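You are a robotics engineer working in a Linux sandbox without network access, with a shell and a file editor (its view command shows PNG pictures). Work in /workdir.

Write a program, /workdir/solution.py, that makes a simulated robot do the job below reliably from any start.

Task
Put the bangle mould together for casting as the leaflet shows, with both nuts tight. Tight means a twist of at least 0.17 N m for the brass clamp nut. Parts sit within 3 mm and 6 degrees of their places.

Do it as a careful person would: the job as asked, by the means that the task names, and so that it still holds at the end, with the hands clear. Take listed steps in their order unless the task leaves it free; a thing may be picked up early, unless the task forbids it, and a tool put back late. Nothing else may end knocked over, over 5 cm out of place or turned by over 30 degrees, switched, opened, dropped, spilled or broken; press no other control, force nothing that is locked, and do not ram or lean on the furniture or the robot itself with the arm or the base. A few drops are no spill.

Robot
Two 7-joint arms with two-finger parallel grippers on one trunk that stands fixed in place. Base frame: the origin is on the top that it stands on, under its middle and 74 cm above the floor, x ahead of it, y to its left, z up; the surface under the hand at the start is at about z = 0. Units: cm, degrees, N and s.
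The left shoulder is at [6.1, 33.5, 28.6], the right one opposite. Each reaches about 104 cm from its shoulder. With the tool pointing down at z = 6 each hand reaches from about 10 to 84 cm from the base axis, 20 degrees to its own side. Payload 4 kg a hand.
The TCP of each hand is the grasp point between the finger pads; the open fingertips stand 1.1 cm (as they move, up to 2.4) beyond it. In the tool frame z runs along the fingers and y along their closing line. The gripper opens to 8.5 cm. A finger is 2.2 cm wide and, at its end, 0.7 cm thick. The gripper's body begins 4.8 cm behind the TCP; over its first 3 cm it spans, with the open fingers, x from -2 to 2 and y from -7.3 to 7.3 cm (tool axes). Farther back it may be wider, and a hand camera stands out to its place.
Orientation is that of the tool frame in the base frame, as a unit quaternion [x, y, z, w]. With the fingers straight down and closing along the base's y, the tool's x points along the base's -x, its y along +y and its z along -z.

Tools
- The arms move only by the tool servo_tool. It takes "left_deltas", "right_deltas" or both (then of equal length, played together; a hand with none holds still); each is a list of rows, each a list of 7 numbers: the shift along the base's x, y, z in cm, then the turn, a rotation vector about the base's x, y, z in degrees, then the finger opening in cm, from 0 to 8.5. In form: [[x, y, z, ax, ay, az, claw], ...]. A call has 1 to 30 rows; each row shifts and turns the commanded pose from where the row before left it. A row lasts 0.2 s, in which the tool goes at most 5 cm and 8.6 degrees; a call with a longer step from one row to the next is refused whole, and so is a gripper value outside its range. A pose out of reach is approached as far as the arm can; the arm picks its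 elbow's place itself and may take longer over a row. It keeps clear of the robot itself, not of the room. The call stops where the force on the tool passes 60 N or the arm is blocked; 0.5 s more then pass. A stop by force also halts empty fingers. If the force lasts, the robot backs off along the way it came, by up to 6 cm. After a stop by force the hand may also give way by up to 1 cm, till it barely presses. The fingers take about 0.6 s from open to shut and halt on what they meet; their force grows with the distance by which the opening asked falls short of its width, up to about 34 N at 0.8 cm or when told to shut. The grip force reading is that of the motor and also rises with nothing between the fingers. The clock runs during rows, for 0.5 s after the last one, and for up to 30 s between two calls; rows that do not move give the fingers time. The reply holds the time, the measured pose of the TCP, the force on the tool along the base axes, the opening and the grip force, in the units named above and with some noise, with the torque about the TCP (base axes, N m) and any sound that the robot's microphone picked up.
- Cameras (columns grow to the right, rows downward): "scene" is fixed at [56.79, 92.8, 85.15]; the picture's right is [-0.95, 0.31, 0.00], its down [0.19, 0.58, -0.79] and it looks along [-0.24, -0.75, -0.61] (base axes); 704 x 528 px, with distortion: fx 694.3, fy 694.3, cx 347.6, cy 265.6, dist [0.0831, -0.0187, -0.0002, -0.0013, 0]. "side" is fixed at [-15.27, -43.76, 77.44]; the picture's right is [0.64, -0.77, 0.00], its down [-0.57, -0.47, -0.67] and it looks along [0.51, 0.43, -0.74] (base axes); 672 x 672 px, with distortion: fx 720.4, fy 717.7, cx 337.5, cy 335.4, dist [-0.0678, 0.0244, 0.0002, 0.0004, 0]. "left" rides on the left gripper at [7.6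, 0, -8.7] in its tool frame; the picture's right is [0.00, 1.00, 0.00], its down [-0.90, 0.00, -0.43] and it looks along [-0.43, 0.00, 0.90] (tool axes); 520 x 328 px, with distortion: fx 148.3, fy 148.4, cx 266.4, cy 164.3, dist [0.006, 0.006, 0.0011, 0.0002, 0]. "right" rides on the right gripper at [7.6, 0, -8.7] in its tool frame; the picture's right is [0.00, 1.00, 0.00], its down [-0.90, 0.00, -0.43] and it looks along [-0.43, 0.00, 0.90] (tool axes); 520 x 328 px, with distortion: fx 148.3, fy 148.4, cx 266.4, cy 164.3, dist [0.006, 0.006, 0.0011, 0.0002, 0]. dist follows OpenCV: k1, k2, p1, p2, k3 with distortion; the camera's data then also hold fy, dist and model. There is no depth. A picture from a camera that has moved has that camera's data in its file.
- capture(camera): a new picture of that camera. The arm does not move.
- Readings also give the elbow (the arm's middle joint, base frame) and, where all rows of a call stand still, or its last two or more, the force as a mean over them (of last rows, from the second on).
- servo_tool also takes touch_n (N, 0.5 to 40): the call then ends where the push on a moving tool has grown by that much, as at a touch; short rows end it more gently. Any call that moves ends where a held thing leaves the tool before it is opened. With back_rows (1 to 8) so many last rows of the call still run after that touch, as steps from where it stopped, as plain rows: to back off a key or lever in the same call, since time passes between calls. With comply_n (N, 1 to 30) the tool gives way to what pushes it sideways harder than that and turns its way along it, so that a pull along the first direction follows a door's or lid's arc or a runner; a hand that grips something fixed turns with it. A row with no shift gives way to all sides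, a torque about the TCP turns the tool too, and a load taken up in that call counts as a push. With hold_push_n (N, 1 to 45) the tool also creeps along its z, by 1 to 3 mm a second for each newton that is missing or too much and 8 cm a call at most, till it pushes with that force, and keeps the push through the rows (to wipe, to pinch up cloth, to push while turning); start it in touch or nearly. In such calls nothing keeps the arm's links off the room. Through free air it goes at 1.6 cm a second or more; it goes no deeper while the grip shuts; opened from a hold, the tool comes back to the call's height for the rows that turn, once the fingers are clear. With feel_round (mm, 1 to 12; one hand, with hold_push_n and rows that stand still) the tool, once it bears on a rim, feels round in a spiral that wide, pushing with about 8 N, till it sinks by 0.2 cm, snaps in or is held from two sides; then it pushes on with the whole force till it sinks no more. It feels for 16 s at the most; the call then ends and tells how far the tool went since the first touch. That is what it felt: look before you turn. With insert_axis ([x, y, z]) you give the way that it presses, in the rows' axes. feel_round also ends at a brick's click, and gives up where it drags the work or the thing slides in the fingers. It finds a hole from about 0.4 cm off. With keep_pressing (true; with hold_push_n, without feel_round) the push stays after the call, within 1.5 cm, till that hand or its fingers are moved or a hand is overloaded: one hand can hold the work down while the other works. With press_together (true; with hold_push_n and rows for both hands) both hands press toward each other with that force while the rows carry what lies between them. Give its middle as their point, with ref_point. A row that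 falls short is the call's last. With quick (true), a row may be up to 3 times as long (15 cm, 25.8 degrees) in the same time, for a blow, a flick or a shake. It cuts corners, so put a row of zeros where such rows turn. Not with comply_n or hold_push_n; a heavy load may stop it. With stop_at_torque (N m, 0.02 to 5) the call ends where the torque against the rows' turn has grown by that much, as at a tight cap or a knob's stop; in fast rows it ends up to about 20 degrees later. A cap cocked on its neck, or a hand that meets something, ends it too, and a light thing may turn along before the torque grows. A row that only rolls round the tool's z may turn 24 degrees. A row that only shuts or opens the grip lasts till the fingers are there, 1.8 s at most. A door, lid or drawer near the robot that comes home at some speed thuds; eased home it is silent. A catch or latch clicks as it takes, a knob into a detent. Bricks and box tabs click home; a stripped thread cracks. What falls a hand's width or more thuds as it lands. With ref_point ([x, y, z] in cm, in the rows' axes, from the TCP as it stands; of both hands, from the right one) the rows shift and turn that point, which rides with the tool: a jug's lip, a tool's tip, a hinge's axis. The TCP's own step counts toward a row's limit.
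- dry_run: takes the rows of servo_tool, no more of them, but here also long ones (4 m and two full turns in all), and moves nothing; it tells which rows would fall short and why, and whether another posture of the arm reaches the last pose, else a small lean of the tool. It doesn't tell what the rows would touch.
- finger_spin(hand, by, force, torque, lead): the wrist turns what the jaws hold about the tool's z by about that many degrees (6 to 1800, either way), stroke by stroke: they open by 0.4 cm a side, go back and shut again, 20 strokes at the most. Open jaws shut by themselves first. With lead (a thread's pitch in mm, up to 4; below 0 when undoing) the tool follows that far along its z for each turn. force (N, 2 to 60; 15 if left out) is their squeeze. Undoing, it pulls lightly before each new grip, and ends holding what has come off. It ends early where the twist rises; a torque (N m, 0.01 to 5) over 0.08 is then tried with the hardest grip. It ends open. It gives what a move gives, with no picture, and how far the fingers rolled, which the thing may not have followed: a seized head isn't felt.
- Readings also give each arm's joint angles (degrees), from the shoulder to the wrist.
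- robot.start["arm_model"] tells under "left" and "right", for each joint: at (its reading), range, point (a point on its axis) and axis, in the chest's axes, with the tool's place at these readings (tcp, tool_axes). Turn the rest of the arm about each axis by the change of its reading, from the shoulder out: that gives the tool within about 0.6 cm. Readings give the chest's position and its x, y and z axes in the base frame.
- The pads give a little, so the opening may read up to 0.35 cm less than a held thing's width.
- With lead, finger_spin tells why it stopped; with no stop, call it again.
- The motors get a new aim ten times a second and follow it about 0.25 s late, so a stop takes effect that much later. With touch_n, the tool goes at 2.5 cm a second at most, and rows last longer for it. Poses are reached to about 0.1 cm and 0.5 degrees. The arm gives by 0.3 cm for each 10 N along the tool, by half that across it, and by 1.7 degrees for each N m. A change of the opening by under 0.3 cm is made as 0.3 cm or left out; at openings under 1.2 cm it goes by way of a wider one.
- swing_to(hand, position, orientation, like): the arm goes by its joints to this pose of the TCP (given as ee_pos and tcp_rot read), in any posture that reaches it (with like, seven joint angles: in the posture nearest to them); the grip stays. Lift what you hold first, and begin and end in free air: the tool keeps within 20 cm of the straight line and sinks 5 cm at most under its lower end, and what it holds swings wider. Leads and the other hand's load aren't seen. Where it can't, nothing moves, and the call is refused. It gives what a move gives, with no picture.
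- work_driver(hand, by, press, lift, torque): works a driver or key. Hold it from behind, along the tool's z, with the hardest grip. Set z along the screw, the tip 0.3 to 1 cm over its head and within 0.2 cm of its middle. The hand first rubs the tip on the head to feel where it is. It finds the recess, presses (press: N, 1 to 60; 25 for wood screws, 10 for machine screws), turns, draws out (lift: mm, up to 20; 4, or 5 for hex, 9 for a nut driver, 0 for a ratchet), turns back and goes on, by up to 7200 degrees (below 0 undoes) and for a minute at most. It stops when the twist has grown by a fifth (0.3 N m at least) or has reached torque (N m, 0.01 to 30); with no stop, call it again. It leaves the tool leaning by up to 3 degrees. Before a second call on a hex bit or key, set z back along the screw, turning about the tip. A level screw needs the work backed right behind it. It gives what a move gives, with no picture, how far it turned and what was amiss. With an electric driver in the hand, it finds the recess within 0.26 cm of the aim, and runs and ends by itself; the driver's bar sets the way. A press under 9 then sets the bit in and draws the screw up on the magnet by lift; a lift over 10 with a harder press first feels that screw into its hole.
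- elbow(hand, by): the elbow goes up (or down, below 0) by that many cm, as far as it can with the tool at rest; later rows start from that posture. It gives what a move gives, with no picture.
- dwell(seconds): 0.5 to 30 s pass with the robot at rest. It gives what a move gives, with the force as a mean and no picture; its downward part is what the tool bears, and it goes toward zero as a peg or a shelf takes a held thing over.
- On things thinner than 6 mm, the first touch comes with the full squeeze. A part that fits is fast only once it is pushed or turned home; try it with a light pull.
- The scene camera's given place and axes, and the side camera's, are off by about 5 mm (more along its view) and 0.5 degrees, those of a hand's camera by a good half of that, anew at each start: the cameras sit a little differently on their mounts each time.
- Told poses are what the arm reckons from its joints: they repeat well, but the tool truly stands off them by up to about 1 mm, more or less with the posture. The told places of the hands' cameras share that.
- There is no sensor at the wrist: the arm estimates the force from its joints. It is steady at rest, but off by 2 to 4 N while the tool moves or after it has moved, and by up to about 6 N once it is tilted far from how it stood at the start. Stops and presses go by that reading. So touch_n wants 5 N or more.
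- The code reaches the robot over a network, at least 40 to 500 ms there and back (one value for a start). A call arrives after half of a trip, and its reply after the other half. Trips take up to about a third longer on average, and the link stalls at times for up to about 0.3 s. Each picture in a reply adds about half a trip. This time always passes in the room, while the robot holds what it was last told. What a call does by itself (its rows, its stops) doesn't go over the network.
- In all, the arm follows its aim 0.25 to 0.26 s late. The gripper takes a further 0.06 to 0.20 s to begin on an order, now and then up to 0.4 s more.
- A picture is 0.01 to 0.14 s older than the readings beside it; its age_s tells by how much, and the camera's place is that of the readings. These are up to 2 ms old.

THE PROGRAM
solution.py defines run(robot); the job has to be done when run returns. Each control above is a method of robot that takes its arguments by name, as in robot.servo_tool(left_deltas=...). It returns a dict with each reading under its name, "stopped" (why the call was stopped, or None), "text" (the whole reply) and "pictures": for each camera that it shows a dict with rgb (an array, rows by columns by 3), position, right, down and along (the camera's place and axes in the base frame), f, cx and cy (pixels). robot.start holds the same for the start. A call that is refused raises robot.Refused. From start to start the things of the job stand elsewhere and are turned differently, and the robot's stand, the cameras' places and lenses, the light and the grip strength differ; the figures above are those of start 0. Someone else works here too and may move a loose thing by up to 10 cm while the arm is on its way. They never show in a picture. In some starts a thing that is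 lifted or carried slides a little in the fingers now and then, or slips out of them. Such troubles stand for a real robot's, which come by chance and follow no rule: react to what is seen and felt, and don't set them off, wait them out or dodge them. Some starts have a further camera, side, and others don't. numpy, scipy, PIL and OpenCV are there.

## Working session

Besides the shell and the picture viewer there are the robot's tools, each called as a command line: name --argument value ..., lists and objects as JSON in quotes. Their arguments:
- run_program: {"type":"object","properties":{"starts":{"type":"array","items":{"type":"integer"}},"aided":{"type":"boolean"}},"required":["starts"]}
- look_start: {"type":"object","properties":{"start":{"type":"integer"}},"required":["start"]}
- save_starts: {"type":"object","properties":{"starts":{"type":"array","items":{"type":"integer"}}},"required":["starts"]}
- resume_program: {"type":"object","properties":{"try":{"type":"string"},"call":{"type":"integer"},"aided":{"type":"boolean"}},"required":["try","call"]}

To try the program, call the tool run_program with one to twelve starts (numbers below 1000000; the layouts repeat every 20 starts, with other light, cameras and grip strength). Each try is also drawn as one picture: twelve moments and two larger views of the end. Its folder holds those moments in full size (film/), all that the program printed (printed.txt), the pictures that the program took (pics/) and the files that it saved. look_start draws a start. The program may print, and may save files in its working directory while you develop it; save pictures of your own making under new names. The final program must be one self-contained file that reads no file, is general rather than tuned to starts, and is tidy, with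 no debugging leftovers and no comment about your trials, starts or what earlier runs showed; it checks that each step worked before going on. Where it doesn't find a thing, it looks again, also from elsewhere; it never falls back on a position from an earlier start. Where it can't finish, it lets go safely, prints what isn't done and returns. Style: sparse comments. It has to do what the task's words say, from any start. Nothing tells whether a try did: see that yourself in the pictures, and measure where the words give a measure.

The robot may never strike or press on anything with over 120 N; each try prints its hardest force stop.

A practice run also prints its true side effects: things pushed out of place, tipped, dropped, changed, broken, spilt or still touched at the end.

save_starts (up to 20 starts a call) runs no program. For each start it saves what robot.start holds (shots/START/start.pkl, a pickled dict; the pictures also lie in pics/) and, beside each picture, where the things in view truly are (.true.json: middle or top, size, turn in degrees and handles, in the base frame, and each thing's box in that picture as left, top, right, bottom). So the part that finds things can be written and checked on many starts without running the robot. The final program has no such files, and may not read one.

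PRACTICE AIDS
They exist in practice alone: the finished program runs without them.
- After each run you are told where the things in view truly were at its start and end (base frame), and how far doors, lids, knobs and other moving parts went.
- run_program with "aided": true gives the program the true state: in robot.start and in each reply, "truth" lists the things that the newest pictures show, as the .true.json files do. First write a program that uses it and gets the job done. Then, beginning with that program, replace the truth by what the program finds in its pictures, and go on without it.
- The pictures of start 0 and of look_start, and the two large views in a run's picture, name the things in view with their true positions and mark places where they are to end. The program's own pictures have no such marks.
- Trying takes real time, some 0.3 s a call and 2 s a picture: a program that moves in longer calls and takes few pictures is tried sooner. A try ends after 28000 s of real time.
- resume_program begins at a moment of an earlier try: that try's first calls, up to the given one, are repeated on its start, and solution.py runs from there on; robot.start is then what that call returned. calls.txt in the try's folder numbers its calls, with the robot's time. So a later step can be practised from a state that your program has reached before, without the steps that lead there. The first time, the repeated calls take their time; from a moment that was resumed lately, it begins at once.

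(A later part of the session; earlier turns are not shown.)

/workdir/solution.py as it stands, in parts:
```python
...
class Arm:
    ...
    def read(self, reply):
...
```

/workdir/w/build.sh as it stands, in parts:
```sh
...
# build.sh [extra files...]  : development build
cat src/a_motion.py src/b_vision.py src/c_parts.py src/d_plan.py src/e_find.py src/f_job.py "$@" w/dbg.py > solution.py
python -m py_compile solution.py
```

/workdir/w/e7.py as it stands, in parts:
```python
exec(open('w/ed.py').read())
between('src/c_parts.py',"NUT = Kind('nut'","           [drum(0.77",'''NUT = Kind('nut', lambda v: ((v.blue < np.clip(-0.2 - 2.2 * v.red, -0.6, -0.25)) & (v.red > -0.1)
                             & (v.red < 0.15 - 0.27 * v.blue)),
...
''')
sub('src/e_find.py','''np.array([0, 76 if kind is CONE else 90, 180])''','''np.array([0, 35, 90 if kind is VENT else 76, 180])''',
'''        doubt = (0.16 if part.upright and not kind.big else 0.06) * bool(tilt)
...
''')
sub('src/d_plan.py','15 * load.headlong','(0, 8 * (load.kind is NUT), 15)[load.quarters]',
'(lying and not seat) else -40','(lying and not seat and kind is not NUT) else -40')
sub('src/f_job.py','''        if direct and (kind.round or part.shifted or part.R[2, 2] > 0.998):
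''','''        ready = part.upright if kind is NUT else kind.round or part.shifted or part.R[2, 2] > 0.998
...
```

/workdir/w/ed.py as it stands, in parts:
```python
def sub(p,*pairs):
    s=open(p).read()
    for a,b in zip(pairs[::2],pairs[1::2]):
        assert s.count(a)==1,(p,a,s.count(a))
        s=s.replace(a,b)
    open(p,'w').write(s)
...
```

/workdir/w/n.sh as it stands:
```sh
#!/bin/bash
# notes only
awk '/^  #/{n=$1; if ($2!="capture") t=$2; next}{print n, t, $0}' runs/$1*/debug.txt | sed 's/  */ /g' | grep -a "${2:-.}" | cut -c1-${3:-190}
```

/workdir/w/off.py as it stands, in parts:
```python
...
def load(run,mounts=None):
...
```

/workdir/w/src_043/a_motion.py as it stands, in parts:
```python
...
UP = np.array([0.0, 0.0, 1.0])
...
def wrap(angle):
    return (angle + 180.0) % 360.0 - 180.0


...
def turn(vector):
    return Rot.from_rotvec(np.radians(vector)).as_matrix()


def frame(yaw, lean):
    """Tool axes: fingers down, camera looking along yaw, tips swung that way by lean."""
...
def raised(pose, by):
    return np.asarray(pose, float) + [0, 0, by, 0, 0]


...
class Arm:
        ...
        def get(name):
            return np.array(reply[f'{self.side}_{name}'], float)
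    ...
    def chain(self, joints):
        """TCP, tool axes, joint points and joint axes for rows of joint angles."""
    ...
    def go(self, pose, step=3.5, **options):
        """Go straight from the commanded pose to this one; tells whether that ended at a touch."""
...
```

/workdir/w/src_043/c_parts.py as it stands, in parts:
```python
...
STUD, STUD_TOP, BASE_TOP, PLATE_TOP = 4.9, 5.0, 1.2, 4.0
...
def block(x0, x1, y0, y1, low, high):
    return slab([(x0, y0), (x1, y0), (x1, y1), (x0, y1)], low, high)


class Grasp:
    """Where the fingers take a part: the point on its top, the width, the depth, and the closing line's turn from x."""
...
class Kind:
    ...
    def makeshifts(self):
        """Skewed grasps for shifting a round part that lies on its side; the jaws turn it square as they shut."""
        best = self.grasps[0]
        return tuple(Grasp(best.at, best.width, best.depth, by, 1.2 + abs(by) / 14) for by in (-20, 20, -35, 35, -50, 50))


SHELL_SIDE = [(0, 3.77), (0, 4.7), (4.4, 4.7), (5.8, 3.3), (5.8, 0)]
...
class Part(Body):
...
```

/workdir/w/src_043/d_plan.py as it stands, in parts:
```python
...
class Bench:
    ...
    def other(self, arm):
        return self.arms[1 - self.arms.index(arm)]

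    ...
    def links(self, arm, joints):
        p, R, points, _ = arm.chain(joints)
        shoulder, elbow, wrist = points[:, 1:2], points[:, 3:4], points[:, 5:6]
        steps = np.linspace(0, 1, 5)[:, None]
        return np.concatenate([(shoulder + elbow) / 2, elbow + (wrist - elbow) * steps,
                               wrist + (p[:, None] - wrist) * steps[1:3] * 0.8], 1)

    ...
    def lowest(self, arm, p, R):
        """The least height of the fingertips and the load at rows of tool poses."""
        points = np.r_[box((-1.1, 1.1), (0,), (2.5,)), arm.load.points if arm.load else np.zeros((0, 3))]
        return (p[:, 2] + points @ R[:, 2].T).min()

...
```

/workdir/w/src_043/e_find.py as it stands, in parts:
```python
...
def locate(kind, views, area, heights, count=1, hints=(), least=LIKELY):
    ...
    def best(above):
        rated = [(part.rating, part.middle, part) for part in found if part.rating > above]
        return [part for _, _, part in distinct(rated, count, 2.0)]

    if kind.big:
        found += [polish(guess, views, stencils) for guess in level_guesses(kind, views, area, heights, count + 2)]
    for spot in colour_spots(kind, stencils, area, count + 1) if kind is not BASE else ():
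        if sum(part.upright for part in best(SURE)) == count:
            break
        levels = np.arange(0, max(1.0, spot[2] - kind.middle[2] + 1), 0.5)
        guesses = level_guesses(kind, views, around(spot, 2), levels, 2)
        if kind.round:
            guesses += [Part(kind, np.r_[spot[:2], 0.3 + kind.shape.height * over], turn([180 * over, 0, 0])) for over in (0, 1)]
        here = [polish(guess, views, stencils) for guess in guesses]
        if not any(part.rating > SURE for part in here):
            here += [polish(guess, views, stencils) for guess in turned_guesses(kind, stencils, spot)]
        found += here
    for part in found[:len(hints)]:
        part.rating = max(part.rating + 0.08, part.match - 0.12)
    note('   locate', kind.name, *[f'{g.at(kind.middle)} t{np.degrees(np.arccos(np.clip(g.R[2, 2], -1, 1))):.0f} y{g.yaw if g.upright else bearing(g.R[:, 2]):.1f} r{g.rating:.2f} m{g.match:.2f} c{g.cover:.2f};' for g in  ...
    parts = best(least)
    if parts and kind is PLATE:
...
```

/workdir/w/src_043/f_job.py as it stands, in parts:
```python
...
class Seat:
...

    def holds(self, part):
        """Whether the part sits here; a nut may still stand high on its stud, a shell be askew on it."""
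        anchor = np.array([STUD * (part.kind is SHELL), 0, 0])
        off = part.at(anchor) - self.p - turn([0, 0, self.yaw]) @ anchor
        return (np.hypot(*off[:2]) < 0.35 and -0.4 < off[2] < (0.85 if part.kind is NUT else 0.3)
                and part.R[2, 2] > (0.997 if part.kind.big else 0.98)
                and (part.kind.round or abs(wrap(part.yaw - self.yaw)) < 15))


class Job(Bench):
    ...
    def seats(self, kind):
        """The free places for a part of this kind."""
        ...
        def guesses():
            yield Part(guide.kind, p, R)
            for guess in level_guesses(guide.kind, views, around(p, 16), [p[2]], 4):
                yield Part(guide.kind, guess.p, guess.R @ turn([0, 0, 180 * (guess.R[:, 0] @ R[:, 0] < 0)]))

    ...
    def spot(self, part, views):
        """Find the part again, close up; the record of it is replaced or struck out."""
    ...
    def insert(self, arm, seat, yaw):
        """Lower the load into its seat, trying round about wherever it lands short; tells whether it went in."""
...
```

```bash
cd /workdir && cat > w/t80.py <<'EOF'
import sys,glob,pickle,numpy as np
np.set_printoptions(suppress=True,precision=0,linewidth=170)
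for d in sorted(glob.glob('runs/'+sys.argv[1]+'*')):
    log=pickle.load(open(d+'/log.pkl','rb'))
    out=[]
    for h in ('left','right'):
        J=np.array([o[h+'_joint angles'] for _,_,o in log if h+'_joint angles' in o]);F=np.array([np.linalg.norm(o[h+'_contact_force']) for _,_,o in log if h+'_contact_force' in o])
        out.append(f'{h[0]} {abs(J).max(0)} F{F.max():.0f}@{F.argmax()}')
    print(d[5:],*out)
EOF
python w/t80.py 043; python w/t80.py 038; cat runs/043_start110/printed.txt | tail -5; ls runs/043_start110; head -20 runs/043_start110/calls.txt
```

```text
043_start102 l [ 60.  35.  34. 142.  14.  78. 153.] F8@51 r [ 93.  56.  76. 142.  41.  86. 175.] F4@208
043_start103 l [ 64.  57.  58. 140.  52.  80. 167.] F3@48 r [ 86.  60.  92. 139.  44.  90. 176.] F5@272
043_start104 l [ 58.  37.  25. 141.   9.  87. 140.] F4@74 r [129.  55.  74. 142.  65.  93. 176.] F6@291
043_start105 l [ 69.  40.  32. 141.  11.  75. 154.] F4@95 r [ 96.  46.  48. 142.  39.  80. 175.] F4@123
043_start106 l [ 55.  35.  42. 141.  16.  81. 136.] F3@69 r [ 96.  47.  77. 139.  46.  82. 176.] F3@119
043_start109 l [ 52.  37.  41. 142.  15.  78. 158.] F4@42 r [ 94.  51.  47. 140.  40.  79. 175.] F4@178
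043_start110 l [ 88.  52.  72. 140.  61.  97. 167.] F4@40 r [113.  53.  72. 142.  94.  88. 165.] F4@116
043_start111 l [ 83.  56.  89. 142.  68.  79. 176.] F5@268 r [ 97.  43.  45. 141.  37.  78. 169.] F4@104
043_start114 l [ 73.  54.  64. 139.  56.  77. 167.] F7@97 r [ 91.  61.  57. 142.  40. 100. 171.] F8@267
043_start118 l [ 90.  53.  71. 141.  61.  89. 168.] F5@183 r [ 98.  45.  51. 142.  34.  82. 166.] F3@168
043_start119 l [ 93.  51.  77. 142.  64.  80. 167.] F5@53 r [ 94.  42.  86. 142.  44.  90. 176.] F3@4
043_start91 l [ 88.  55.  88. 141.  68.  78. 176.] F7@58 r [ 98.  55.  54. 142.  75.  81. 169.] F4@316
038_start82 l [ 64.  41.  41. 142.  39.  78. 151.] F3@62 r [ 93.  57.  56. 142.  41.  90. 175.] F4@184
038_start83 l [ 71.  56.  58. 140.  66.  98. 166.] F5@11 r [113.  65.  68. 139.  45. 107. 176.] F5@121
038_start84 l [ 58.  37.  28. 141.  16.  87. 142.] F3@97 r [128.  55.  77. 142.  65.  97. 175.] F4@114
038_start85 l [ 69.  40.  36. 141.  11.  84. 149.] F4@29 r [ 98.  46.  47. 142.  38.  78. 176.] F4@125
038_start86 l [ 55.  36.  20. 141.   7.  82. 142.] F3@76 r [ 54.  39.  48. 135.  12.  80. 146.] F8@155
038_start87 l [ 64.  56.  58. 139.  52.  82. 166.] F3@115 r [ 81.  45.  55. 142.  42.  81. 171.] F6@238
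038_start88 l [ 70.  57.  65. 139.  57.  94. 168.] F5@66 r [ 61.  33.  50. 139.  20.  85. 143.] F3@114
038_start90 l [108.  52.  72. 140.  61.  99. 166.] F3@93 r [100.  46.  85. 142.  37.  88. 164.] F5@212
038_start91 l [ 85.  56.  88. 142.  68.  78. 176.] F4@93 r [ 98.  75.  54. 141.  55. 115. 172.] F8@254
038_start92 l [ 63.  39.  25. 142.  12.  79. 142.] F4@179 r [ 99.  44.  54. 140.  47.  80. 173.] F3@187
038_start94 l [ 66.  54.  64. 139.  56.  83. 167.] F4@256 r [ 91.  66.  64. 140.  40. 106. 172.] F9@335
038_start98 l [ 84.  53.  71. 141.  61.  89. 167.] F4@36 r [ 97.  45.  62. 141.  33.  81. 166.] F4@207
The mould is put together and both nuts are tight.
calls.txt
debug.txt
film
film.png
log.pkl
pics
printed.txt
solution.py
1 1.1 s servo_tool
2 2.0 s servo_tool
3 10.3 s swing_to
4 17.6 s swing_to
5 21.4 s swing_to
6 21.4 s capture
7 23.3 s swing_to
8 23.4 s capture
9 26.1 s swing_to
10 26.2 s capture
11 29.9 s swing_to
12 30.0 s capture
13 31.9 s swing_to
14 31.9 s capture
15 34.7 s swing_to
16 34.8 s capture
17 44.9 s swing_to
18 44.9 s capture
19 50.4 s swing_to
20 50.4 s capture
```

```bash
cd /workdir && cat > w/final.py <<'EOF'
import re,ast,sys
text=''.join(open(f'src/{f}.py').read() for f in 'a_motion b_vision c_parts d_plan e_find f_job'.split())
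lines=[l for l in text.split('\n') if not re.match(r'\s*note\(',l)]
out='\n'.join(lines)
assert 'note' not in out
tree=ast.parse(out)
open(sys.argv[1] if len(sys.argv)>1 else 'solution.py','w').write(out)
print(len(lines),'lines; longest',sorted(((len(l),i+1) for i,l in enumerate(lines)),reverse=True)[:14])
# unused names
names=[n.id for n in ast.walk(tree) if isinstance(n,ast.Name) and isinstance(n.ctx,ast.Load)]+[n.attr for n in ast.walk(tree) if isinstance(n,ast.Attribute) and isinstance(n.ctx,ast.Load)]
for n in ast.walk(tree):
    if isinstance(n,(ast.FunctionDef,ast.ClassDef)) and n.name not in names and not n.name.startswith('__'): print('unused def',n.name)
    if isinstance(n,ast.Attribute) and isinstance(n.ctx,ast.Store) and n.attr not in names: print('unused attr',n.attr,n.lineno)
    if isinstance(n,ast.FunctionDef):
        loads={m.id for m in ast.walk(n) if isinstance(m,ast.Name) and isinstance(m.ctx,ast.Load)}
        for m in ast.walk(n):
            if isinstance(m,ast.Name) and isinstance(m.ctx,ast.Store) and m.id not in loads and m.id!='_': print('unused local',n.name,m.id,m.lineno)
        for a in n.args.args:
            if a.arg not in loads and a.arg!='self': print('unused arg',n.name,a.arg)
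for n in tree.body:
    if isinstance(n,ast.Assign):
        for m in ast.walk(n):
            if isinstance(m,ast.Name) and isinstance(m.ctx,ast.Store) and m.id not in names: print('unused global',m.id)
EOF
python w/final.py w/fin.py; python -c "import pyflakes" ; python -c "import pycodestyle"; awk 'length>120' w/fin.py | wc -l
```

```text
1670 lines; longest [(132, 1114), (131, 510), (129, 985), (127, 1110), (125, 1450), (123, 1134), (122, 1436), (122, 494), (121, 1481), (121, 515), (121, 187), (120, 1390), (120, 475), (120, 429)]
unused def run
unused arg outline eye
unused local links R 652
unused attr force 93
11Traceback (most recent call last):
  File "<string>", line 1, in <module>
    import pyflakes
ModuleNotFoundError: No module named 'pyflakes'
Traceback (most recent call last):
  File "<string>", line 1, in <module>
    import pycodestyle
ModuleNotFoundError: No module named 'pycodestyle'
```

```bash
cd /workdir && grep -n "\.torque\|\.force\|\.missed\|\.sure\|\.origin\|\.seen\b" w/fin.py | cut -c1-150; awk 'length>120{print NR": "$0}' w/fin.py; cat w/ed.py; grep -n "force\|torque" w/dbg.py
```

```text
93:        self.joints, self.force, self.torque = get('joint angles'), get('contact_force'), get('wrist_torque')
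398:        self.pivot, self.match, self.seen = np.zeros(3), 0.0, 0.0
450:        body.match, body.seen = hits[k] / max(totals[k, 0], 8), totals[k, 0] / totals[k, 1]
577:        self.sure, self.seen, self.home, self.missed = part.level or not part.kind.big, None, None, False
578:        self.upright, self.origin = part.upright or self.kind.big, np.r_[part.middle[:2], part.heights.min()]
803:        return self.vacated[-2 * load.kind.big:] or [load.origin]
937:        part.rating *= part.seen > 0.15
1107:        p, R = load.seen or (load.p, load.R)
1108:        fits, sideways = [], 0.03 if load.seen and load.sure else 0.3
1114:            fits.append((body.match - (0.04 if kind.big or load.missed else 0.35) * bool(hinge) - 0.05 * bool(slid or swung), body))
1121:        if body.match > 0.5 and (changed or not load.seen):
1124:            if load.seen or not load.sure:
1127:        load.seen = p, R
1296:            self.vacated.append(arm.load.origin)
1297:        if arm.load.sure:
1407:        for count in range(24 if kind.big or load.missed else 7):
1426:        load.missed = True
187:         """Turn what stands between the jaws; gives why that stopped early, if it did, and how far the fingers rolled."""
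494:         return tuple(Grasp(best.at, best.width, best.depth, by, 1.2 + abs(by) / 14) for by in (-20, 20, -35, 35, -50, 50))
510:               for piece in ([(0, 3.77), (0, 4.7), (4.4, 4.7), (2.3, 3)], [(2.3, 3), (4.4, 4.7), (5.8, 3.3), (5.8, 0), (3.77, 0)])],
515:              [block(-5.8, 5.8, -4.7, 4.7, 0, 0.8)] + [block(x - 0.3, x + 0.3, -2.3, 2.3, 0.8, 2.2) for x in (-2.2, 2.2)],
985:             guesses += [Part(kind, np.r_[spot[:2], 0.3 + kind.shape.height * over], turn([180 * over, 0, 0])) for over in (0, 1)]
1110:             body = Body(kind.shape, arm.p + arm.R @ p, arm.R @ R, (sideways, 0.1, 0.5, 0.5, hinge, 0.5), frame(arm.pose[3], 0))
1114:             fits.append((body.match - (0.04 if kind.big or load.missed else 0.35) * bool(hinge) - 0.05 * bool(slid or swung), body))
1134:         hover = raised(pose, max(5, max(near, default=0) + 1.5 - self.lowest(arm, pose[None, :3], frame(*pose[3:])[None])))
1436:             arm.go(np.r_[stud + (high + 0.4) * UP - frame(*attitude) @ (load.p + load.R @ [STUD, 0, 0.4]), attitude], 0.2)
1450:             seat = min(self.seats(load.kind), key=lambda new: np.linalg.norm(new.p - seat.p) + abs(wrap(new.yaw - seat.yaw)))
1481:         """The next part and, if it can be taken, its seat (none: shift it first), hand, grasp, pose and joint angles."""
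def sub(p,*pairs):
    s=open(p).read()
    for a,b in zip(pairs[::2],pairs[1::2]):
        assert s.count(a)==1,(p,a,s.count(a))
        s=s.replace(a,b)
    open(p,'w').write(s)
def between(p,a,b,new):
    s=open(p).read();assert s.count(a)==1,(a,s.count(a));i=s.index(a);j=s.index(b,i+1) if b else len(s)
    open(p,'w').write(s[:i]+new+s[j:])
20:                note(f"  #{len(self.log) - 1} {o['t']} {name} {h[0]}", {k: v for k, v in kw.items() if 'deltas' not in k and k not in ('hand', 'like', 'orientation')} or '', o[h + '_ee_pos'], 'F', o[h + '_contact_force'], 'T', o[h + '_wrist_torque'], 'w', o[h + '_gripper_width'], o[h + '_grip_force'], 'J', [round(j) for j in o[h + '_joint angles']], *extra)
```

```bash
cd /workdir && cat > w/e81.py <<'EOF'
import sys;sys.path.insert(0,'w')
from ed import *
sub('src/a_motion.py',
"""        self.joints, self.force, self.torque = get('joint angles'), get('contact_force'), get('wrist_torque')
        self.opening, self.squeeze = float(get('gripper_width')), float(get('grip_force'))
""","""        self.joints, self.opening, self.squeeze = get('joint angles'), float(get('gripper_width')), get('grip_force')
""",
'''"""Turn what stands between the jaws; gives why that stopped early, if it did, and how far the fingers rolled."""''',
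'''"""Turn what stands between the jaws; gives why that ended early, if so, and how far the fingers rolled."""''')
sub('src/c_parts.py',
"""        best = self.grasps[0]
        return tuple(Grasp(best.at, best.width, best.depth, by, 1.2 + abs(by) / 14) for by in (-20, 20, -35, 35, -50, 50))
""","""        best, skews = self.grasps[0], (-20, 20, -35, 35, -50, 50)
        return tuple(Grasp(best.at, best.width, best.depth, skew, 1.2 + abs(skew) / 14) for skew in skews)
""",
"""              for piece in ([(0, 3.77), (0, 4.7), (4.4, 4.7), (2.3, 3)], [(2.3, 3), (4.4, 4.7), (5.8, 3.3), (5.8, 0), (3.77, 0)])],
""","""              for piece in ([*SHELL_SIDE[:3], (2.3, 3)], [(2.3, 3), *SHELL_SIDE[2:], (3.77, 0)])],
""",
"""             [block(-5.8, 5.8, -4.7, 4.7, 0, 0.8)] + [block(x - 0.3, x + 0.3, -2.3, 2.3, 0.8, 2.2) for x in (-2.2, 2.2)],
""","""             [block(-5.8, 5.8, -4.7, 4.7, 0, 0.8)] + [block(x, x + 0.6, -2.3, 2.3, 0.8, 2.2) for x in (-2.5, 1.9)],
""")
sub('src/d_plan.py',"""        p, R, points, _ = arm.chain(joints)
        shoulder,""","""        p, _, points, _ = arm.chain(joints)
        shoulder,""")
sub('src/e_find.py',
"""        if kind.round:
            guesses += [Part(kind, np.r_[spot[:2], 0.3 + kind.shape.height * over], turn([180 * over, 0, 0])) for over in (0, 1)]
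""","""        for over in (0, 1) if kind.round else ():
            guesses.append(Part(kind, np.r_[spot[:2], 0.3 + kind.shape.height * over], turn([180 * over, 0, 0])))
""")
sub('src/f_job.py',
"""        fits, sideways = [], 0.03 if load.seen and load.sure else 0.3
""","""        fits, sideways = [], 0.03 if load.seen and load.sure else 0.3
        doubt, axes = 0.04 if kind.big or load.missed else 0.35, frame(arm.pose[3], 0)
""",
"(sideways, 0.1, 0.5, 0.5, hinge, 0.5), frame(arm.pose[3], 0))","(sideways, 0.1, 0.5, 0.5, hinge, 0.5), axes)",
"body.match - (0.04 if kind.big or load.missed else 0.35) * bool(hinge)","body.match - doubt * bool(hinge)",
"""        hover = raised(pose, max(5, max(near, default=0) + 1.5 - self.lowest(arm, pose[None, :3], frame(*pose[3:])[None])))
""","""        lowest = self.lowest(arm, pose[None, :3], frame(*pose[3:])[None])
        hover = raised(pose, max(5, max(near, default=0) + 1.5 - lowest))
""",
"""            arm.go(np.r_[stud + (high + 0.4) * UP - frame(*attitude) @ (load.p + load.R @ [STUD, 0, 0.4]), attitude], 0.2)
""","""            hole = frame(*attitude) @ (load.p + load.R @ [STUD, 0, 0.4])
            arm.go(np.r_[stud + (high + 0.4) * UP - hole, attitude], 0.2)
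""",
"""            seat = min(self.seats(load.kind), key=lambda new: np.linalg.norm(new.p - seat.p) + abs(wrap(new.yaw - seat.yaw)))
""","""            seat = min(self.seats(load.kind), key=seat.apart)
""",
"""    def holds(self, part):
        \"\"\"Whether the part sits here""","""    def apart(self, other):
        return np.linalg.norm(other.p - self.p) + abs(wrap(other.yaw - self.yaw))

    def holds(self, part):
        \"\"\"Whether the part sits here""",
'''"""The next part and, if it can be taken, its seat (none: shift it first), hand, grasp, pose and joint angles."""''',
'''"""The next part and, if it can be taken, its seat (none: shift it), hand, grasp, pose and joint angles."""''')
EOF
python w/e81.py && sed -i "s/float(get('gripper_width')), get('grip_force')/get('gripper_width'), get('grip_force')/" src/a_motion.py && grep -n "gripper_width" src/a_motion.py
```

```text
93:        self.joints, self.opening, self.squeeze = get('joint angles'), get('gripper_width'), get('grip_force')
```

```bash
cd /workdir && python - <<'EOF'
import sys;sys.path.insert(0,'w')
from ed import *
sub('src/a_motion.py',"""        self.joints, self.opening, self.squeeze = get('joint angles'), get('gripper_width'), get('grip_force')
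""","""        self.opening, self.squeeze = float(get('gripper_width')), float(get('grip_force'))
        self.joints = get('joint angles')
""")
EOF
python w/final.py w/fin.py; awk 'length>120{print NR": "$0}' w/fin.py; w/build.sh && echo ok
```

```text
1676 lines; longest [(120, 1395), (120, 475), (120, 429), (119, 1477), (119, 1352), (119, 1143), (118, 1458), (118, 354), (118, 137), (117, 1572), (117, 1368), (117, 909), (116, 1309), (116, 1087)]
unused def run
unused arg outline eye
ok
```

run_program --starts '[120,121,127,128,132,133,135,136,137,123,131,134]'

```text
start 120: the program ran to its end; ended at 1097 s after 391 calls; force stops 0; side effects: none; picture: runs/044_start120/film.png
truly, at the start (base frame, cm): mould base plate middle [34.7, 2.3, 2.5], turned -111.0 degrees; mould core middle [22.7, 24.3, 3.2], turned 8.0 degrees; pink half shell middle [33.5, 30.0, 1.5], turned 176.0 degrees; pink half shell middle [32.8, 19.4, 1.5], turned 79.0 degrees; blue mould plate middle [34.8, -20.0, 1.6], turned -90.0 degrees; orange pouring cone middle [23.3, -13.5, 3.1], turned -90.0 degrees; green vent tube middle [24.5, -29.0, 2.5], turned 173.0 degrees; brass clamp nut middle [30.2, -32.5, 1.3], turned 23.0 degrees; brass clamp nut middle [29.1, -11.1, 1.8], turned 4.0 degrees; leaflet middle [55.8, 6.5, 13.3], turned -94.0 degrees; grey felt tray middle [29.9, 25.3, 0.6], turned -101.0 degrees; black felt tray middle [30.8, -20.0, 0.9], turned -90.0 degrees
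truly, at the end (base frame, cm): mould base plate middle [34.6, 2.3, 2.5], turned -112.0 degrees; mould core middle [34.6, 2.3, 3.9], turned -7.0 degrees; pink half shell middle [33.5, -0.4, 2.2], turned -112.0 degrees; pink half shell middle [35.8, 5.1, 2.2], turned 69.0 degrees; blue mould plate middle [34.6, 2.3, 4.3], turned -111.0 degrees; orange pouring cone middle [37.8, 1.1, 5.3], turned -105.0 degrees; green vent tube middle [31.4, 3.6, 5.2], turned -52.0 degrees; brass clamp nut middle [32.8, -2.2, 5.3], turned 78.0 degrees; brass clamp nut middle [36.5, 6.9, 5.3], turned 60.0 degrees; grey felt tray middle [29.9, 25.3, 0.6], turned -101.0 degrees; black felt tray middle [30.8, -20.0, 0.9], turned -90.0 degrees; leaflet middle [55.8, 6.5, 13.3], turned -94.0 degrees
The mould is put together and both nuts are tight.

start 121: the program ran to its end; ended at 1245 s after 479 calls; force stops 0; side effects: none; picture: runs/044_start121/film.png
truly, at the start (base frame, cm): mould base plate middle [26.1, -2.9, 2.5], turned 17.0 degrees; mould core middle [22.7, 22.0, 3.2], turned -100.0 degrees; pink half shell middle [33.9, 24.3, 1.5], turned 66.0 degrees; pink half shell middle [31.9, 15.2, 1.5], turned 80.0 degrees; blue mould plate middle [34.8, -25.0, 1.6], turned -90.0 degrees; orange pouring cone middle [25.8, -18.1, 2.6], turned 38.0 degrees; green vent tube middle [31.5, -33.5, 2.5], turned -170.0 degrees; brass clamp nut middle [23.3, -28.2, 1.8], turned -90.0 degrees; brass clamp nut middle [25.1, -37.7, 1.3], turned 28.0 degrees; leaflet middle [56.2, -8.8, 13.3], turned -86.0 degrees; grey felt tray middle [28.9, 21.0, 0.6], turned -100.0 degrees; black felt tray middle [30.8, -25.0, 0.9], turned -90.0 degrees
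truly, at the end (base frame, cm): mould base plate middle [26.1, -2.9, 2.5], turned 17.0 degrees; mould core middle [26.1, -2.9, 3.9], turned -130.0 degrees; pink half shell middle [28.9, -2.0, 2.2], turned 16.0 degrees; pink half shell middle [23.2, -3.7, 2.2], turned -163.0 degrees; blue mould plate middle [26.1, -3.0, 4.3], turned 17.0 degrees; orange pouring cone middle [25.1, 0.4, 5.3], turned 77.0 degrees; green vent tube middle [27.1, -6.3, 5.2], turned -37.0 degrees; brass clamp nut middle [21.4, -4.3, 5.3], turned -118.0 degrees; brass clamp nut middle [30.8, -1.5, 5.3], turned 41.0 degrees; black felt tray middle [30.8, -25.0, 0.9], turned -90.0 degrees; grey felt tray middle [28.9, 21.0, 0.6], turned -100.0 degrees; leaflet middle [56.2, -8.8, 13.3], turned -86.0 degrees
The mould is put together and both nuts are tight.

start 127: the program ran to its end; ended at 1096 s after 395 calls; force stops 0; side effects: none; picture: runs/044_start127/film.png
truly, at the start (base frame, cm): mould base plate middle [37.2, -1.5, 2.5], turned 103.0 degrees; mould core middle [29.6, 21.0, 3.2], turned -90.0 degrees; pink half shell middle [39.8, 26.2, 1.5], turned -90.0 degrees; pink half shell middle [39.8, 15.8, 1.5], turned 90.0 degrees; blue mould plate middle [39.8, -25.0, 1.6], turned -90.0 degrees; orange pouring cone middle [28.3, -18.5, 3.1], turned -90.0 degrees; green vent tube middle [31.3, -22.4, 2.5], turned -78.0 degrees; brass clamp nut middle [31.9, -27.0, 1.8], turned 155.0 degrees; brass clamp nut middle [38.4, -34.0, 1.8], turned 63.0 degrees; grey felt tray middle [35.8, 21.0, 0.6], turned -90.0 degrees; leaflet middle [61.9, -4.8, 13.3], turned -88.0 degrees; black felt tray middle [35.8, -25.0, 0.9], turned -90.0 degrees
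truly, at the end (base frame, cm): mould base plate middle [37.2, -1.5, 2.5], turned 103.0 degrees; mould core middle [37.2, -1.5, 3.9], turned -150.0 degrees; pink half shell middle [37.9, -4.4, 2.2], turned -78.0 degrees; pink half shell middle [36.5, 1.3, 2.2], turned 103.0 degrees; blue mould plate middle [37.3, -1.4, 4.3], turned -77.0 degrees; orange pouring cone middle [40.7, -0.7, 5.3], turned -135.0 degrees; green vent tube middle [33.9, -2.1, 5.2], turned -3.0 degrees; brass clamp nut middle [38.3, -6.3, 5.3], turned -118.0 degrees; brass clamp nut middle [36.1, 3.3, 5.3], turned -66.0 degrees; black felt tray middle [35.8, -25.0, 0.9], turned -90.0 degrees; grey felt tray middle [35.8, 21.0, 0.6], turned -90.0 degrees
The mould is put together and both nuts are tight.

start 128: the program ran to its end; ended at 1445 s after 489 calls; force stops 0; side effects: none; picture: runs/044_start128/film.png
truly, at the start (base frame, cm): mould base plate middle [33.9, -6.6, 2.5], turned 154.0 degrees; mould core middle [29.6, 16.0, 3.2], turned -90.0 degrees; pink half shell middle [39.8, 21.2, 1.5], turned -90.0 degrees; pink half shell middle [39.8, 10.8, 1.5], turned 90.0 degrees; blue mould plate middle [40.9, -29.2, 1.6], turned -93.0 degrees; orange pouring cone middle [32.8, -22.9, 2.6], turned -66.0 degrees; green vent tube middle [36.9, -38.4, 2.5], turned 65.0 degrees; brass clamp nut middle [27.4, -32.2, 1.8], turned 163.0 degrees; brass clamp nut middle [32.4, -42.8, 1.3], turned -123.0 degrees; grey felt tray middle [35.8, 16.0, 0.6], turned -90.0 degrees; leaflet middle [61.6, -7.9, 13.3], turned -87.0 degrees; black felt tray middle [36.9, -29.0, 0.9], turned -93.0 degrees
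truly, at the end (base frame, cm): mould base plate middle [33.8, -6.6, 2.5], turned 154.0 degrees; mould core middle [33.9, -6.6, 3.9], turned -165.0 degrees; pink half shell middle [31.3, -5.4, 2.2], turned 155.0 degrees; pink half shell middle [36.6, -7.9, 2.2], turned -25.0 degrees; blue mould plate middle [33.8, -6.7, 4.3], turned -26.0 degrees; orange pouring cone middle [35.3, -3.5, 5.3], turned -21.0 degrees; green vent tube middle [32.4, -9.8, 5.2], turned 141.0 degrees; brass clamp nut middle [38.3, -8.8, 5.3], turned 104.0 degrees; brass clamp nut middle [29.4, -4.5, 5.3], turned 67.0 degrees; black felt tray middle [36.9, -29.0, 0.9], turned -93.0 degrees; grey felt tray middle [35.8, 16.0, 0.6], turned -90.0 degrees
The mould is put together and both nuts are tight.

start 132: the program ran to its end; ended at 849 s after 390 calls; force stops 0; side effects: none; picture: runs/044_start132/film.png
truly, at the start (base frame, cm): mould base plate middle [23.9, 8.8, 2.5], turned 175.0 degrees; mould core middle [18.6, 34.8, 3.2], turned 153.0 degrees; pink half shell middle [29.5, 33.9, 1.5], turned -84.0 degrees; pink half shell middle [30.6, 23.6, 1.5], turned 96.0 degrees; blue mould plate middle [29.8, -15.0, 1.6], turned -90.0 degrees; orange pouring cone middle [17.0, -29.9, 2.1], turned 106.0 degrees; green vent tube middle [27.9, -24.9, 2.5], turned -38.0 degrees; brass clamp nut middle [24.6, -6.3, 1.8], turned 95.0 degrees; brass clamp nut middle [28.7, -29.5, 1.3], turned -40.0 degrees; leaflet middle [51.0, -0.3, 13.3], turned -92.0 degrees; black felt tray middle [25.8, -15.0, 0.9], turned -90.0 degrees; grey felt tray middle [26.0, 28.3, 0.6], turned -84.0 degrees
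truly, at the end (base frame, cm): mould base plate middle [23.9, 8.8, 2.5], turned 175.0 degrees; mould core middle [23.8, 8.8, 3.9], turned 78.0 degrees; pink half shell middle [20.9, 9.1, 2.2], turned 176.0 degrees; pink half shell middle [26.7, 8.6, 2.2], turned -4.0 degrees; blue mould plate middle [29.4, 8.4, 4.6], turned -4.0 degrees; orange pouring cone middle [17.0, -29.9, 2.1], turned 106.0 degrees; green vent tube middle [27.9, -24.9, 2.5], turned -38.0 degrees; brass clamp nut middle [24.6, -6.3, 1.8], turned 94.0 degrees; brass clamp nut middle [28.7, -29.5, 1.3], turned -40.0 degrees; grey felt tray middle [26.0, 28.3, 0.6], turned -84.0 degrees; black felt tray middle [25.8, -15.0, 0.9], turned -90.0 degrees; leaflet middle [51.0, -0.3, 13.3], turned -92.0 degrees
Stopped, as something is in the way of the plate. Not done: fit a plate, fit a nut, fit a nut, tighten a nut, tighten a nut, fit a vent tube, fit a pouring cone, look the mould over.

start 133: the program ran to its end; ended at 1074 s after 416 calls; force stops 0; side effects: none; picture: runs/044_start133/film.png
truly, at the start (base frame, cm): mould base plate middle [24.5, -6.2, 2.5], turned 119.0 degrees; mould core middle [24.6, 16.0, 3.2], turned -90.0 degrees; pink half shell middle [34.8, 21.2, 1.5], turned -90.0 degrees; pink half shell middle [34.8, 10.8, 1.5], turned 90.0 degrees; blue mould plate middle [35.3, -31.8, 1.6], turned -103.0 degrees; orange pouring cone middle [23.3, -23.5, 3.1], turned -90.0 degrees; green vent tube middle [28.2, -21.1, 2.5], turned 140.0 degrees; brass clamp nut middle [21.6, -36.9, 1.8], turned 26.0 degrees; brass clamp nut middle [23.7, -45.0, 1.3], turned -40.0 degrees; leaflet middle [58.4, -8.9, 13.3], turned -89.0 degrees; black felt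 tray middle [30.8, -30.0, 0.9], turned -90.0 degrees; grey felt tray middle [30.8, 16.0, 0.6], turned -90.0 degrees
truly, at the end (base frame, cm): mould base plate middle [24.4, -6.1, 2.5], turned 119.0 degrees; mould core middle [24.5, -6.1, 3.9], turned -90.0 degrees; pink half shell middle [23.1, -3.6, 2.2], turned 119.0 degrees; pink half shell middle [25.9, -8.7, 2.2], turned -61.0 degrees; blue mould plate middle [24.5, -6.1, 4.3], turned -61.0 degrees; orange pouring cone middle [27.5, -4.4, 5.3], turned -90.0 degrees; green vent tube middle [21.5, -7.8, 5.2], turned 127.0 degrees; brass clamp nut middle [26.8, -10.4, 5.3], turned 128.0 degrees; brass clamp nut middle [22.1, -1.9, 5.3], turned 79.0 degrees; black felt tray middle [30.8, -30.0, 0.9], turned -90.0 degrees; grey felt tray middle [30.8, 16.0, 0.6], turned -90.0 degrees; leaflet middle [58.4, -8.9, 13.3], turned -89.0 degrees
The mould is put together and both nuts are tight.

start 135: the program ran to its end; ended at 1016 s after 385 calls; force stops 0; side effects: none; picture: runs/044_start135/film.png
truly, at the start (base frame, cm): mould base plate middle [22.8, -2.7, 2.5], turned -169.0 degrees; mould core middle [18.3, 21.4, 3.2], turned -98.0 degrees; pink half shell middle [28.5, 23.6, 1.5], turned -94.0 degrees; pink half shell middle [27.7, 13.2, 1.5], turned 86.0 degrees; blue mould plate middle [29.3, -24.3, 1.6], turned -91.0 degrees; orange pouring cone middle [21.6, -20.5, 2.6], turned 87.0 degrees; green vent tube middle [30.7, -32.5, 2.5], turned -112.0 degrees; brass clamp nut middle [21.0, -25.4, 1.8], turned 4.0 degrees; brass clamp nut middle [23.2, -39.5, 1.3], turned -9.0 degrees; leaflet middle [50.0, -4.8, 13.3], turned -93.0 degrees; black felt tray middle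 [25.3, -24.2, 0.9], turned -91.0 degrees
truly, at the end (base frame, cm): mould base plate middle [22.7, -2.7, 2.5], turned -169.0 degrees; mould core middle [22.7, -2.7, 3.9], turned -113.0 degrees; pink half shell middle [19.8, -3.3, 2.2], turned -169.0 degrees; pink half shell middle [25.6, -2.2, 2.2], turned 11.0 degrees; blue mould plate middle [22.7, -2.7, 4.3], turned 11.0 degrees; orange pouring cone middle [22.0, 0.6, 5.3], turned 145.0 degrees; green vent tube middle [23.3, -6.1, 5.2], turned 23.0 degrees; brass clamp nut middle [17.9, -3.7, 5.3], turned -71.0 degrees; brass clamp nut middle [27.5, -1.8, 5.3], turned 2.0 degrees; black felt tray middle [25.3, -24.2, 0.9], turned -91.0 degrees; grey felt tray middle [24.1, 18.7, 0.6], turned -94.0 degrees; leaflet middle [50.0, -4.8, 13.3], turned -93.0 degrees
The mould is put together and both nuts are tight.

start 136: the program ran to its end; ended at 1113 s after 399 calls; force stops 0; side effects: none; picture: runs/044_start136/film.png
truly, at the start (base frame, cm): mould base plate middle [33.2, -0.9, 2.5], turned 44.0 degrees; mould core middle [23.2, 14.8, 3.2], turned -46.0 degrees; pink half shell middle [33.1, 25.7, 1.5], turned -170.0 degrees; pink half shell middle [34.6, 15.3, 1.5], turned 88.0 degrees; blue mould plate middle [33.5, -25.4, 1.6], turned 159.0 degrees; orange pouring cone middle [23.7, -16.4, 3.1], turned -94.0 degrees; green vent tube middle [26.2, -38.1, 2.0], turned -112.0 degrees; brass clamp nut middle [21.8, -38.0, 1.3], turned -173.0 degrees; brass clamp nut middle [34.5, -37.8, 1.3], turned -173.0 degrees; leaflet middle [56.8, -0.4, 13.3], turned -88.0 degrees; grey felt tray middle [30.7, 20.6, 0.6], turned -92.0 degrees; black felt tray middle [30.7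, -23.4, 0.9], turned -94.0 degrees
truly, at the end (base frame, cm): mould base plate middle [33.2, -0.9, 2.5], turned 44.0 degrees; mould core middle [33.2, -0.9, 3.9], turned -109.0 degrees; pink half shell middle [31.0, -2.9, 2.2], turned -137.0 degrees; pink half shell middle [35.2, 1.1, 2.2], turned 43.0 degrees; blue mould plate middle [33.3, -0.9, 4.3], turned -136.0 degrees; orange pouring cone middle [35.7, -3.3, 5.3], turned -154.0 degrees; green vent tube middle [30.9, 1.7, 5.2], turned 38.0 degrees; brass clamp nut middle [29.7, -4.3, 5.3], turned -132.0 degrees; brass clamp nut middle [36.7, 2.5, 5.3], turned -88.0 degrees; black felt tray middle [30.7, -23.4, 0.9], turned -94.0 degrees; grey felt tray middle [30.7, 20.6, 0.6], turned -92.0 degrees
The mould is put together and both nuts are tight.

start 137: the program ran to its end; ended at 1075 s after 417 calls; force stops 0; side effects: none; picture: runs/044_start137/film.png
truly, at the start (base frame, cm): mould base plate middle [29.7, 10.3, 2.5], turned -92.0 degrees; mould core middle [23.8, 26.3, 3.2], turned -126.0 degrees; pink half shell middle [34.8, 36.2, 1.5], turned -90.0 degrees; pink half shell middle [34.8, 25.8, 1.5], turned 90.0 degrees; blue mould plate middle [34.5, -13.2, 1.6], turned -85.0 degrees; orange pouring cone middle [26.0, -30.1, 2.1], turned -29.0 degrees; green vent tube middle [30.2, -21.7, 2.5], turned 42.0 degrees; brass clamp nut middle [21.9, -22.9, 1.8], turned 19.0 degrees; brass clamp nut middle [34.8, -22.8, 1.8], turned -121.0 degrees; leaflet middle [55.7, 15.8, 13.3], turned -92.0 degrees; grey felt tray middle [30.8, 31.0, 0.6], turned -90.0 degrees; black felt tray middle [30.5, -13.6, 0.9], turned -85.0 degrees
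truly, at the end (base frame, cm): mould base plate middle [29.7, 10.3, 2.5], turned -91.0 degrees; mould core middle [29.7, 10.3, 3.9], turned -156.0 degrees; pink half shell middle [29.6, 7.3, 2.2], turned -90.0 degrees; pink half shell middle [29.7, 13.2, 2.2], turned 90.0 degrees; blue mould plate middle [29.7, 10.3, 4.3], turned -92.0 degrees; orange pouring cone middle [33.1, 10.2, 5.3], turned -43.0 degrees; green vent tube middle [26.3, 10.4, 5.2], turned -3.0 degrees; brass clamp nut middle [29.8, 15.2, 5.3], turned -124.0 degrees; brass clamp nut middle [29.5, 5.4, 5.3], turned -86.0 degrees; grey felt tray middle [30.8, 31.0, 0.6], turned -90.0 degrees; black felt tray middle [30.5, -13.6, 0.9], turned -85.0 degrees; leaflet middle [55.7, 15.8, 13.3], turned -92.0 degrees
The mould is put together and both nuts are tight.

start 123: the program ran to its end; ended at 1217 s after 445 calls; force stops 0; side effects: none; picture: runs/044_start123/film.png
truly, at the start (base frame, cm): mould base plate middle [36.5, -2.2, 2.5], turned 134.0 degrees; mould core middle [28.2, 19.7, 3.2], turned -85.0 degrees; pink half shell middle [38.6, 25.0, 1.5], turned 101.0 degrees; pink half shell middle [38.8, 15.4, 1.5], turned 95.0 degrees; blue mould plate middle [39.8, -25.0, 1.6], turned -90.0 degrees; orange pouring cone middle [31.7, -17.2, 2.6], turned 81.0 degrees; green vent tube middle [32.4, -22.0, 1.1], turned -89.0 degrees; brass clamp nut middle [32.6, -38.0, 1.3], turned -70.0 degrees; brass clamp nut middle [27.8, -31.1, 1.8], turned -89.0 degrees; leaflet middle [61.6, -3.9, 13.3], turned -86.0 degrees; black felt tray middle [35.8, -25.0, 0.9], turned -90.0 degrees; grey felt tray middle [34.4, 20.2, 0.6], turned -85.0 degrees
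truly, at the end (base frame, cm): mould base plate middle [36.5, -2.2, 2.5], turned 135.0 degrees; mould core middle [36.5, -2.2, 3.9], turned -55.0 degrees; pink half shell middle [34.5, -0.2, 2.2], turned 134.0 degrees; pink half shell middle [38.7, -4.2, 2.2], turned -46.0 degrees; blue mould plate middle [36.5, -2.1, 4.3], turned -46.0 degrees; orange pouring cone middle [39.0, 0.4, 5.3], turned 141.0 degrees; green vent tube middle [34.0, -4.5, 5.2], turned -22.0 degrees; brass clamp nut middle [40.0, -5.6, 5.3], turned -77.0 degrees; brass clamp nut middle [33.1, 1.3, 5.3], turned 21.0 degrees; black felt tray middle [35.8, -25.0, 0.9], turned -90.0 degrees; grey felt tray middle [34.4, 20.2, 0.6], turned -85.0 degrees
The mould is put together and both nuts are tight.

start 131: the program ran to its end; ended at 1360 s after 522 calls; force stops 0; side effects: none; picture: runs/044_start131/film.png
truly, at the start (base frame, cm): mould base plate middle [18.9, 6.7, 2.5], turned -54.0 degrees; mould core middle [18.6, 31.7, 3.2], turned -97.0 degrees; pink half shell middle [29.4, 35.6, 1.5], turned -97.0 degrees; pink half shell middle [28.1, 25.3, 1.5], turned 83.0 degrees; blue mould plate middle [29.8, -15.0, 1.6], turned -90.0 degrees; orange pouring cone middle [17.3, -29.6, 2.1], turned -31.0 degrees; green vent tube middle [20.3, -28.0, 0.6], turned -6.0 degrees; brass clamp nut middle [21.2, -22.3, 1.8], turned 27.0 degrees; brass clamp nut middle [22.1, -13.2, 1.8], turned -130.0 degrees; leaflet middle [52.8, 6.8, 13.3], turned -91.0 degrees; grey felt tray middle [24.8, 30.9, 0.6], turned -97.0 degrees; black felt tray middle [25.8, -15.0, 0.9], turned -90.0 degrees
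truly, at the end (base frame, cm): mould base plate middle [18.9, 6.7, 2.5], turned -55.0 degrees; mould core middle [18.9, 6.7, 3.9], turned -157.0 degrees; pink half shell middle [20.6, 4.3, 2.2], turned -56.0 degrees; pink half shell middle [17.2, 9.0, 2.2], turned 124.0 degrees; blue mould plate middle [18.8, 6.7, 4.3], turned 125.0 degrees; orange pouring cone middle [16.0, 4.7, 5.3], turned 29.0 degrees; green vent tube middle [21.7, 8.6, 5.2], turned 54.0 degrees; brass clamp nut middle [16.1, 10.7, 5.3], turned -68.0 degrees; brass clamp nut middle [21.7, 2.7, 5.3], turned 132.0 degrees; grey felt tray middle [24.8, 30.9, 0.6], turned -97.0 degrees; black felt tray middle [25.8, -15.0, 0.9], turned -90.0 degrees; leaflet middle [52.8, 6.8, 13.3], turned -91.0 degrees
The mould is put together and both nuts are tight.

start 134: the program ran to its end; ended at 1204 s after 452 calls; force stops 0; side effects: none; picture: runs/044_start134/film.png
truly, at the start (base frame, cm): mould base plate middle [31.1, 2.7, 2.5], turned 126.0 degrees; mould core middle [27.6, 32.2, 3.2], turned 96.0 degrees; pink half shell middle [38.6, 31.7, 1.5], turned -86.0 degrees; pink half shell middle [32.9, 22.1, 1.5], turned -61.0 degrees; blue mould plate middle [39.8, -20.0, 1.6], turned -90.0 degrees; orange pouring cone middle [41.9, -32.4, 1.1], turned -126.0 degrees; green vent tube middle [36.9, -12.2, 2.5], turned -13.0 degrees; brass clamp nut middle [26.7, -28.9, 1.8], turned -142.0 degrees; brass clamp nut middle [28.5, -34.3, 1.3], turned -171.0 degrees; leaflet middle [59.9, -4.8, 13.3], turned -92.0 degrees; black felt tray middle [35.8, -20.0, 0.9], turned -90.0 degrees; grey felt tray middle [35.1, 26.2, 0.6], turned -86.0 degrees
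truly, at the end (base frame, cm): mould base plate middle [31.1, 2.7, 2.5], turned 125.0 degrees; mould core middle [31.1, 2.6, 3.9], turned 95.0 degrees; pink half shell middle [32.8, 0.2, 2.2], turned -55.0 degrees; pink half shell middle [29.3, 5.0, 2.2], turned 126.0 degrees; blue mould plate middle [31.0, 2.7, 4.3], turned -55.0 degrees; orange pouring cone middle [33.8, 4.7, 5.3], turned 84.0 degrees; green vent tube middle [28.2, 0.7, 5.2], turned -88.0 degrees; brass clamp nut middle [28.2, 6.7, 5.3], turned -55.0 degrees; brass clamp nut middle [33.9, -1.3, 5.3], turned -53.0 degrees; grey felt tray middle [35.1, 26.2, 0.6], turned -86.0 degrees; black felt tray middle [35.8, -20.0, 0.9], turned -90.0 degrees
The mould is put together and both nuts are tight.
```

```bash
cd /workdir; for s in 132 128 131 121; do echo "=== $s"; w/s.sh 044_start$s ; done 2>&1 | cut -c1-260
```

```text
=== 132
cal l 0.96 cal r 0.91 
#33 99.6 core l 19,35 y195 l25 L:0.0 
#68 167.4 half shell l 30,25 y186 l0 #91 CH [-0.01 0. 0.24] 0.0 0.68  L:0.0 P:0.29 
#105 223.4 half shell l 30,32 y186 l5 #121 !the left arm: stopped (left hand): the held thing left the too 
#137 278.3 half shell l 30,29 y165 l5 L:0.3 0.3 0.0 P:0.44 
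#190 363.1 plate r 30,-15 y180 l0 #208 CH [0.11 0. 0.67] -0.6 0.77  #211 !the right arm: stopped in row 4 (right hand): the held thing l 
#228 427.4 DRAG right [ 29.53 6.86 6.25 285. 0. ] [-0.26 0.97 0. ] #234 !the plate is not where it was #248 !the mould is not to be seen 
#261 517.1 plate r 30,8 y265 l0 RELAY #270 !something is in the way of the plate 
#270 545.0 plate r 30,8 y265 l15 RELAY #280 !something is in the way of the plate 
#280 564.1 plate r 30,8 y86 l15 RELAY #291 !something is in the way of the plate 
#291 592.1 plate r 30,8 y265 l0 RELAY #301 !something is in the way of the plate 
#301 622.9 plate r 30,8 y86 l30 RELAY #312 !something is in the way of the plate 
#312 651.3 plate l 30,9 y265 l30 RELAY #323 !something is in the way of the plate 
#323 680.9 plate r 30,8 y266 l15 RELAY #334 !something is in the way of the plate 
#334 709.5 plate r 30,8 y266 l-45 RELAY #345 !something is in the way of the plate 
#345 735.4 plate r 30,8 y86 l15 RELAY #356 !something is in the way of the plate 
#356 762.2 plate r 30,8 y266 l0 RELAY #366 !something is in the way of the plate 
#366 789.3 plate r 30,8 y86 l30 RELAY #377 !something is in the way of the plate 
#377 815.5 plate l 30,9 y266 l30 RELAY #388 !something is in the way of the plate
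=== 128
cal l 0.97 cal r 0.97 
#33 113.0 core l 30,16 y195 l0 L:-0.0 
#67 194.1 half shell l 40,13 y180 l0 #77 !something is in the way of the half shell 
#77 217.4 half shell l 40,19 y180 l0 #94 !the left arm: stopped in row 3 (left hand): the held thing lef 
#109 279.9 half shell l 34,14 y181 l0 #129 CH [-0.02 0. 0.67] 0.0 0.82  L:0.0 P:-0.03 
#147 362.8 half shell l 38,20 y168 l0 #164 !the left arm: stopped (left hand): the held thing left the too 
#180 429.9 half shell l 31,4 y-83 l0 RELAY #200 !the half shell lies awkwardly 
#200 499.8 half shell l 35,13 y150 l0 #222 CH [0.01 0. 0.36] -0.0 0.79  L:0.0 P:0.12 
#245 579.5 plate r 41,-29 y177 l0 #267 CH [0.11 0. 0.04] -1.2 0.78  L:0.1 
#279 646.2 nut r 32,-43 y120 l0 G:-0.11 L:-0.0 
#314 718.3 nut r 28,-32 y180 l10 G:0.01 L:-0.1 
#349 784.7 SPIN left N4.65/0.63 N4.04/0.63 
#374 1034.2 SPIN left N4.51/0.61 N3.87/0.59 
#398 1271.2 vent tube r 37,-38 y123 l-5 #405 !the vent tube keeps moving 
#405 1290.5 vent tube r 37,-38 y135 l0 G:0.01 L:0.7 -0.1 
#443 1357.2 pouring cone r 33,-23 y165 l0 G:0.01 L:0.7 -0.0 
#481 1423.8 REVIEW
=== 131
cal l 0.93 cal r 0.96 
#33 98.0 core l 19,32 y180 l25 L:-0.0 
#68 167.9 half shell l 29,34 y173 l5 L:0.0 P:0.41 
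#106 223.7 half shell l 28,27 y173 l5 L:0.0 P:0.52 
#153 287.8 plate r 30,-15 y0 l0 #168 !the plate slipped out #169 !the right arm: stopped in row 1 (right hand): the held thing l 
#184 350.8 plate r 30,-15 y0 l0 #201 CH [-0. 0. 0.5] 0.0 0.69  #205 CH [0.11 0. 0.01] -1.7 0.75  L:-0.0 
#217 415.3 nut r 22,-13 y195 l0 G:-0.03 L:-0.0 
#252 464.0 nut r 21,-22 y210 l15 G:0.0 L:-0.0 
#287 517.8 SPIN left N4.57/0.79 N3.94/0.83 
#312 745.0 SPIN right N4.55/0.63 N3.93/0.62 
#337 983.9 pouring cone r 18,-29 y195 l30 RELAY #357 !the vent tube lies awkwardly 
#357 1027.5 vent tube l 20,-28 y-96 l30 RELAY #373 CH [0.29 0. 0.5 ] -0.0 0.83  #375 !the left arm: stopped (left hand): the held thing left the too 
#392 1105.6 pouring cone r 30,-15 y180 l0 RELAY #412 !the vent tube lies awkwardly 
#412 1159.3 vent tube l 25,-14 y189 l5 RELAY TURNED-50 #433 !the vent tube lies awkwardly 
#433 1213.8 vent tube l 31,37 y45 l-35 #441 !the vent tube keeps moving 
#441 1230.8 vent tube l 32,38 y45 l-35 G:-0.03 L:-0.0 
#478 1290.8 pouring cone r 30,-15 y180 l0 G:-0.03 L:-0.0 
#514 1343.7 REVIEW
=== 121
cal l 0.98 cal r 0.96 
#33 99.9 core l 23,22 y150 l10 L:0.0 
#67 167.2 half shell l 35,26 y156 l0 L:0.0 P:0.45 
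#105 222.9 half shell l 32,17 y350 l0 #117 !the fingers missed the half shell 
#117 247.6 half shell l 32,17 y350 l0 #124 !the half shell keeps moving 
#124 255.0 half shell l 33,22 y350 l0 #141 !the left arm: stopped (left hand): the held thing left the too 
#156 311.9 half shell l 32,17 y384 l0 L:0.0 P:0.47 
#200 393.4 plate r 35,-25 y180 l0 #218 CH [0.08 0. 0.03] -1.4 0.79  #222 CH [0.03 0. 0.64] 0.0 0.85  L:0.1 
#234 444.6 nut r 25,-38 y165 l15 G:0.0 L:-0.0 
#269 496.6 nut r 24,-28 y195 l15 G:-0.01 L:-0.0 
#304 544.1 SPIN left N4.51/0.74 N3.88/0.76 
#331 782.4 SPIN left N4.53/0.58 N3.96/0.59 
#357 1012.5 vent tube r 31,-33 y210 l0 #374 !the right arm: stopped (right hand): the held thing left the t 
#391 1069.5 vent tube r 30,-17 y78 l-45 G:0.03 L:-0.0 
#427 1144.8 pouring cone r 26,-18 y240 l0 #433 !the pouring cone keeps moving 
#433 1157.3 pouring cone r 25,-19 y-174 l5 G:0.02 L:-0.0 
#470 1218.8 REVIEW
```

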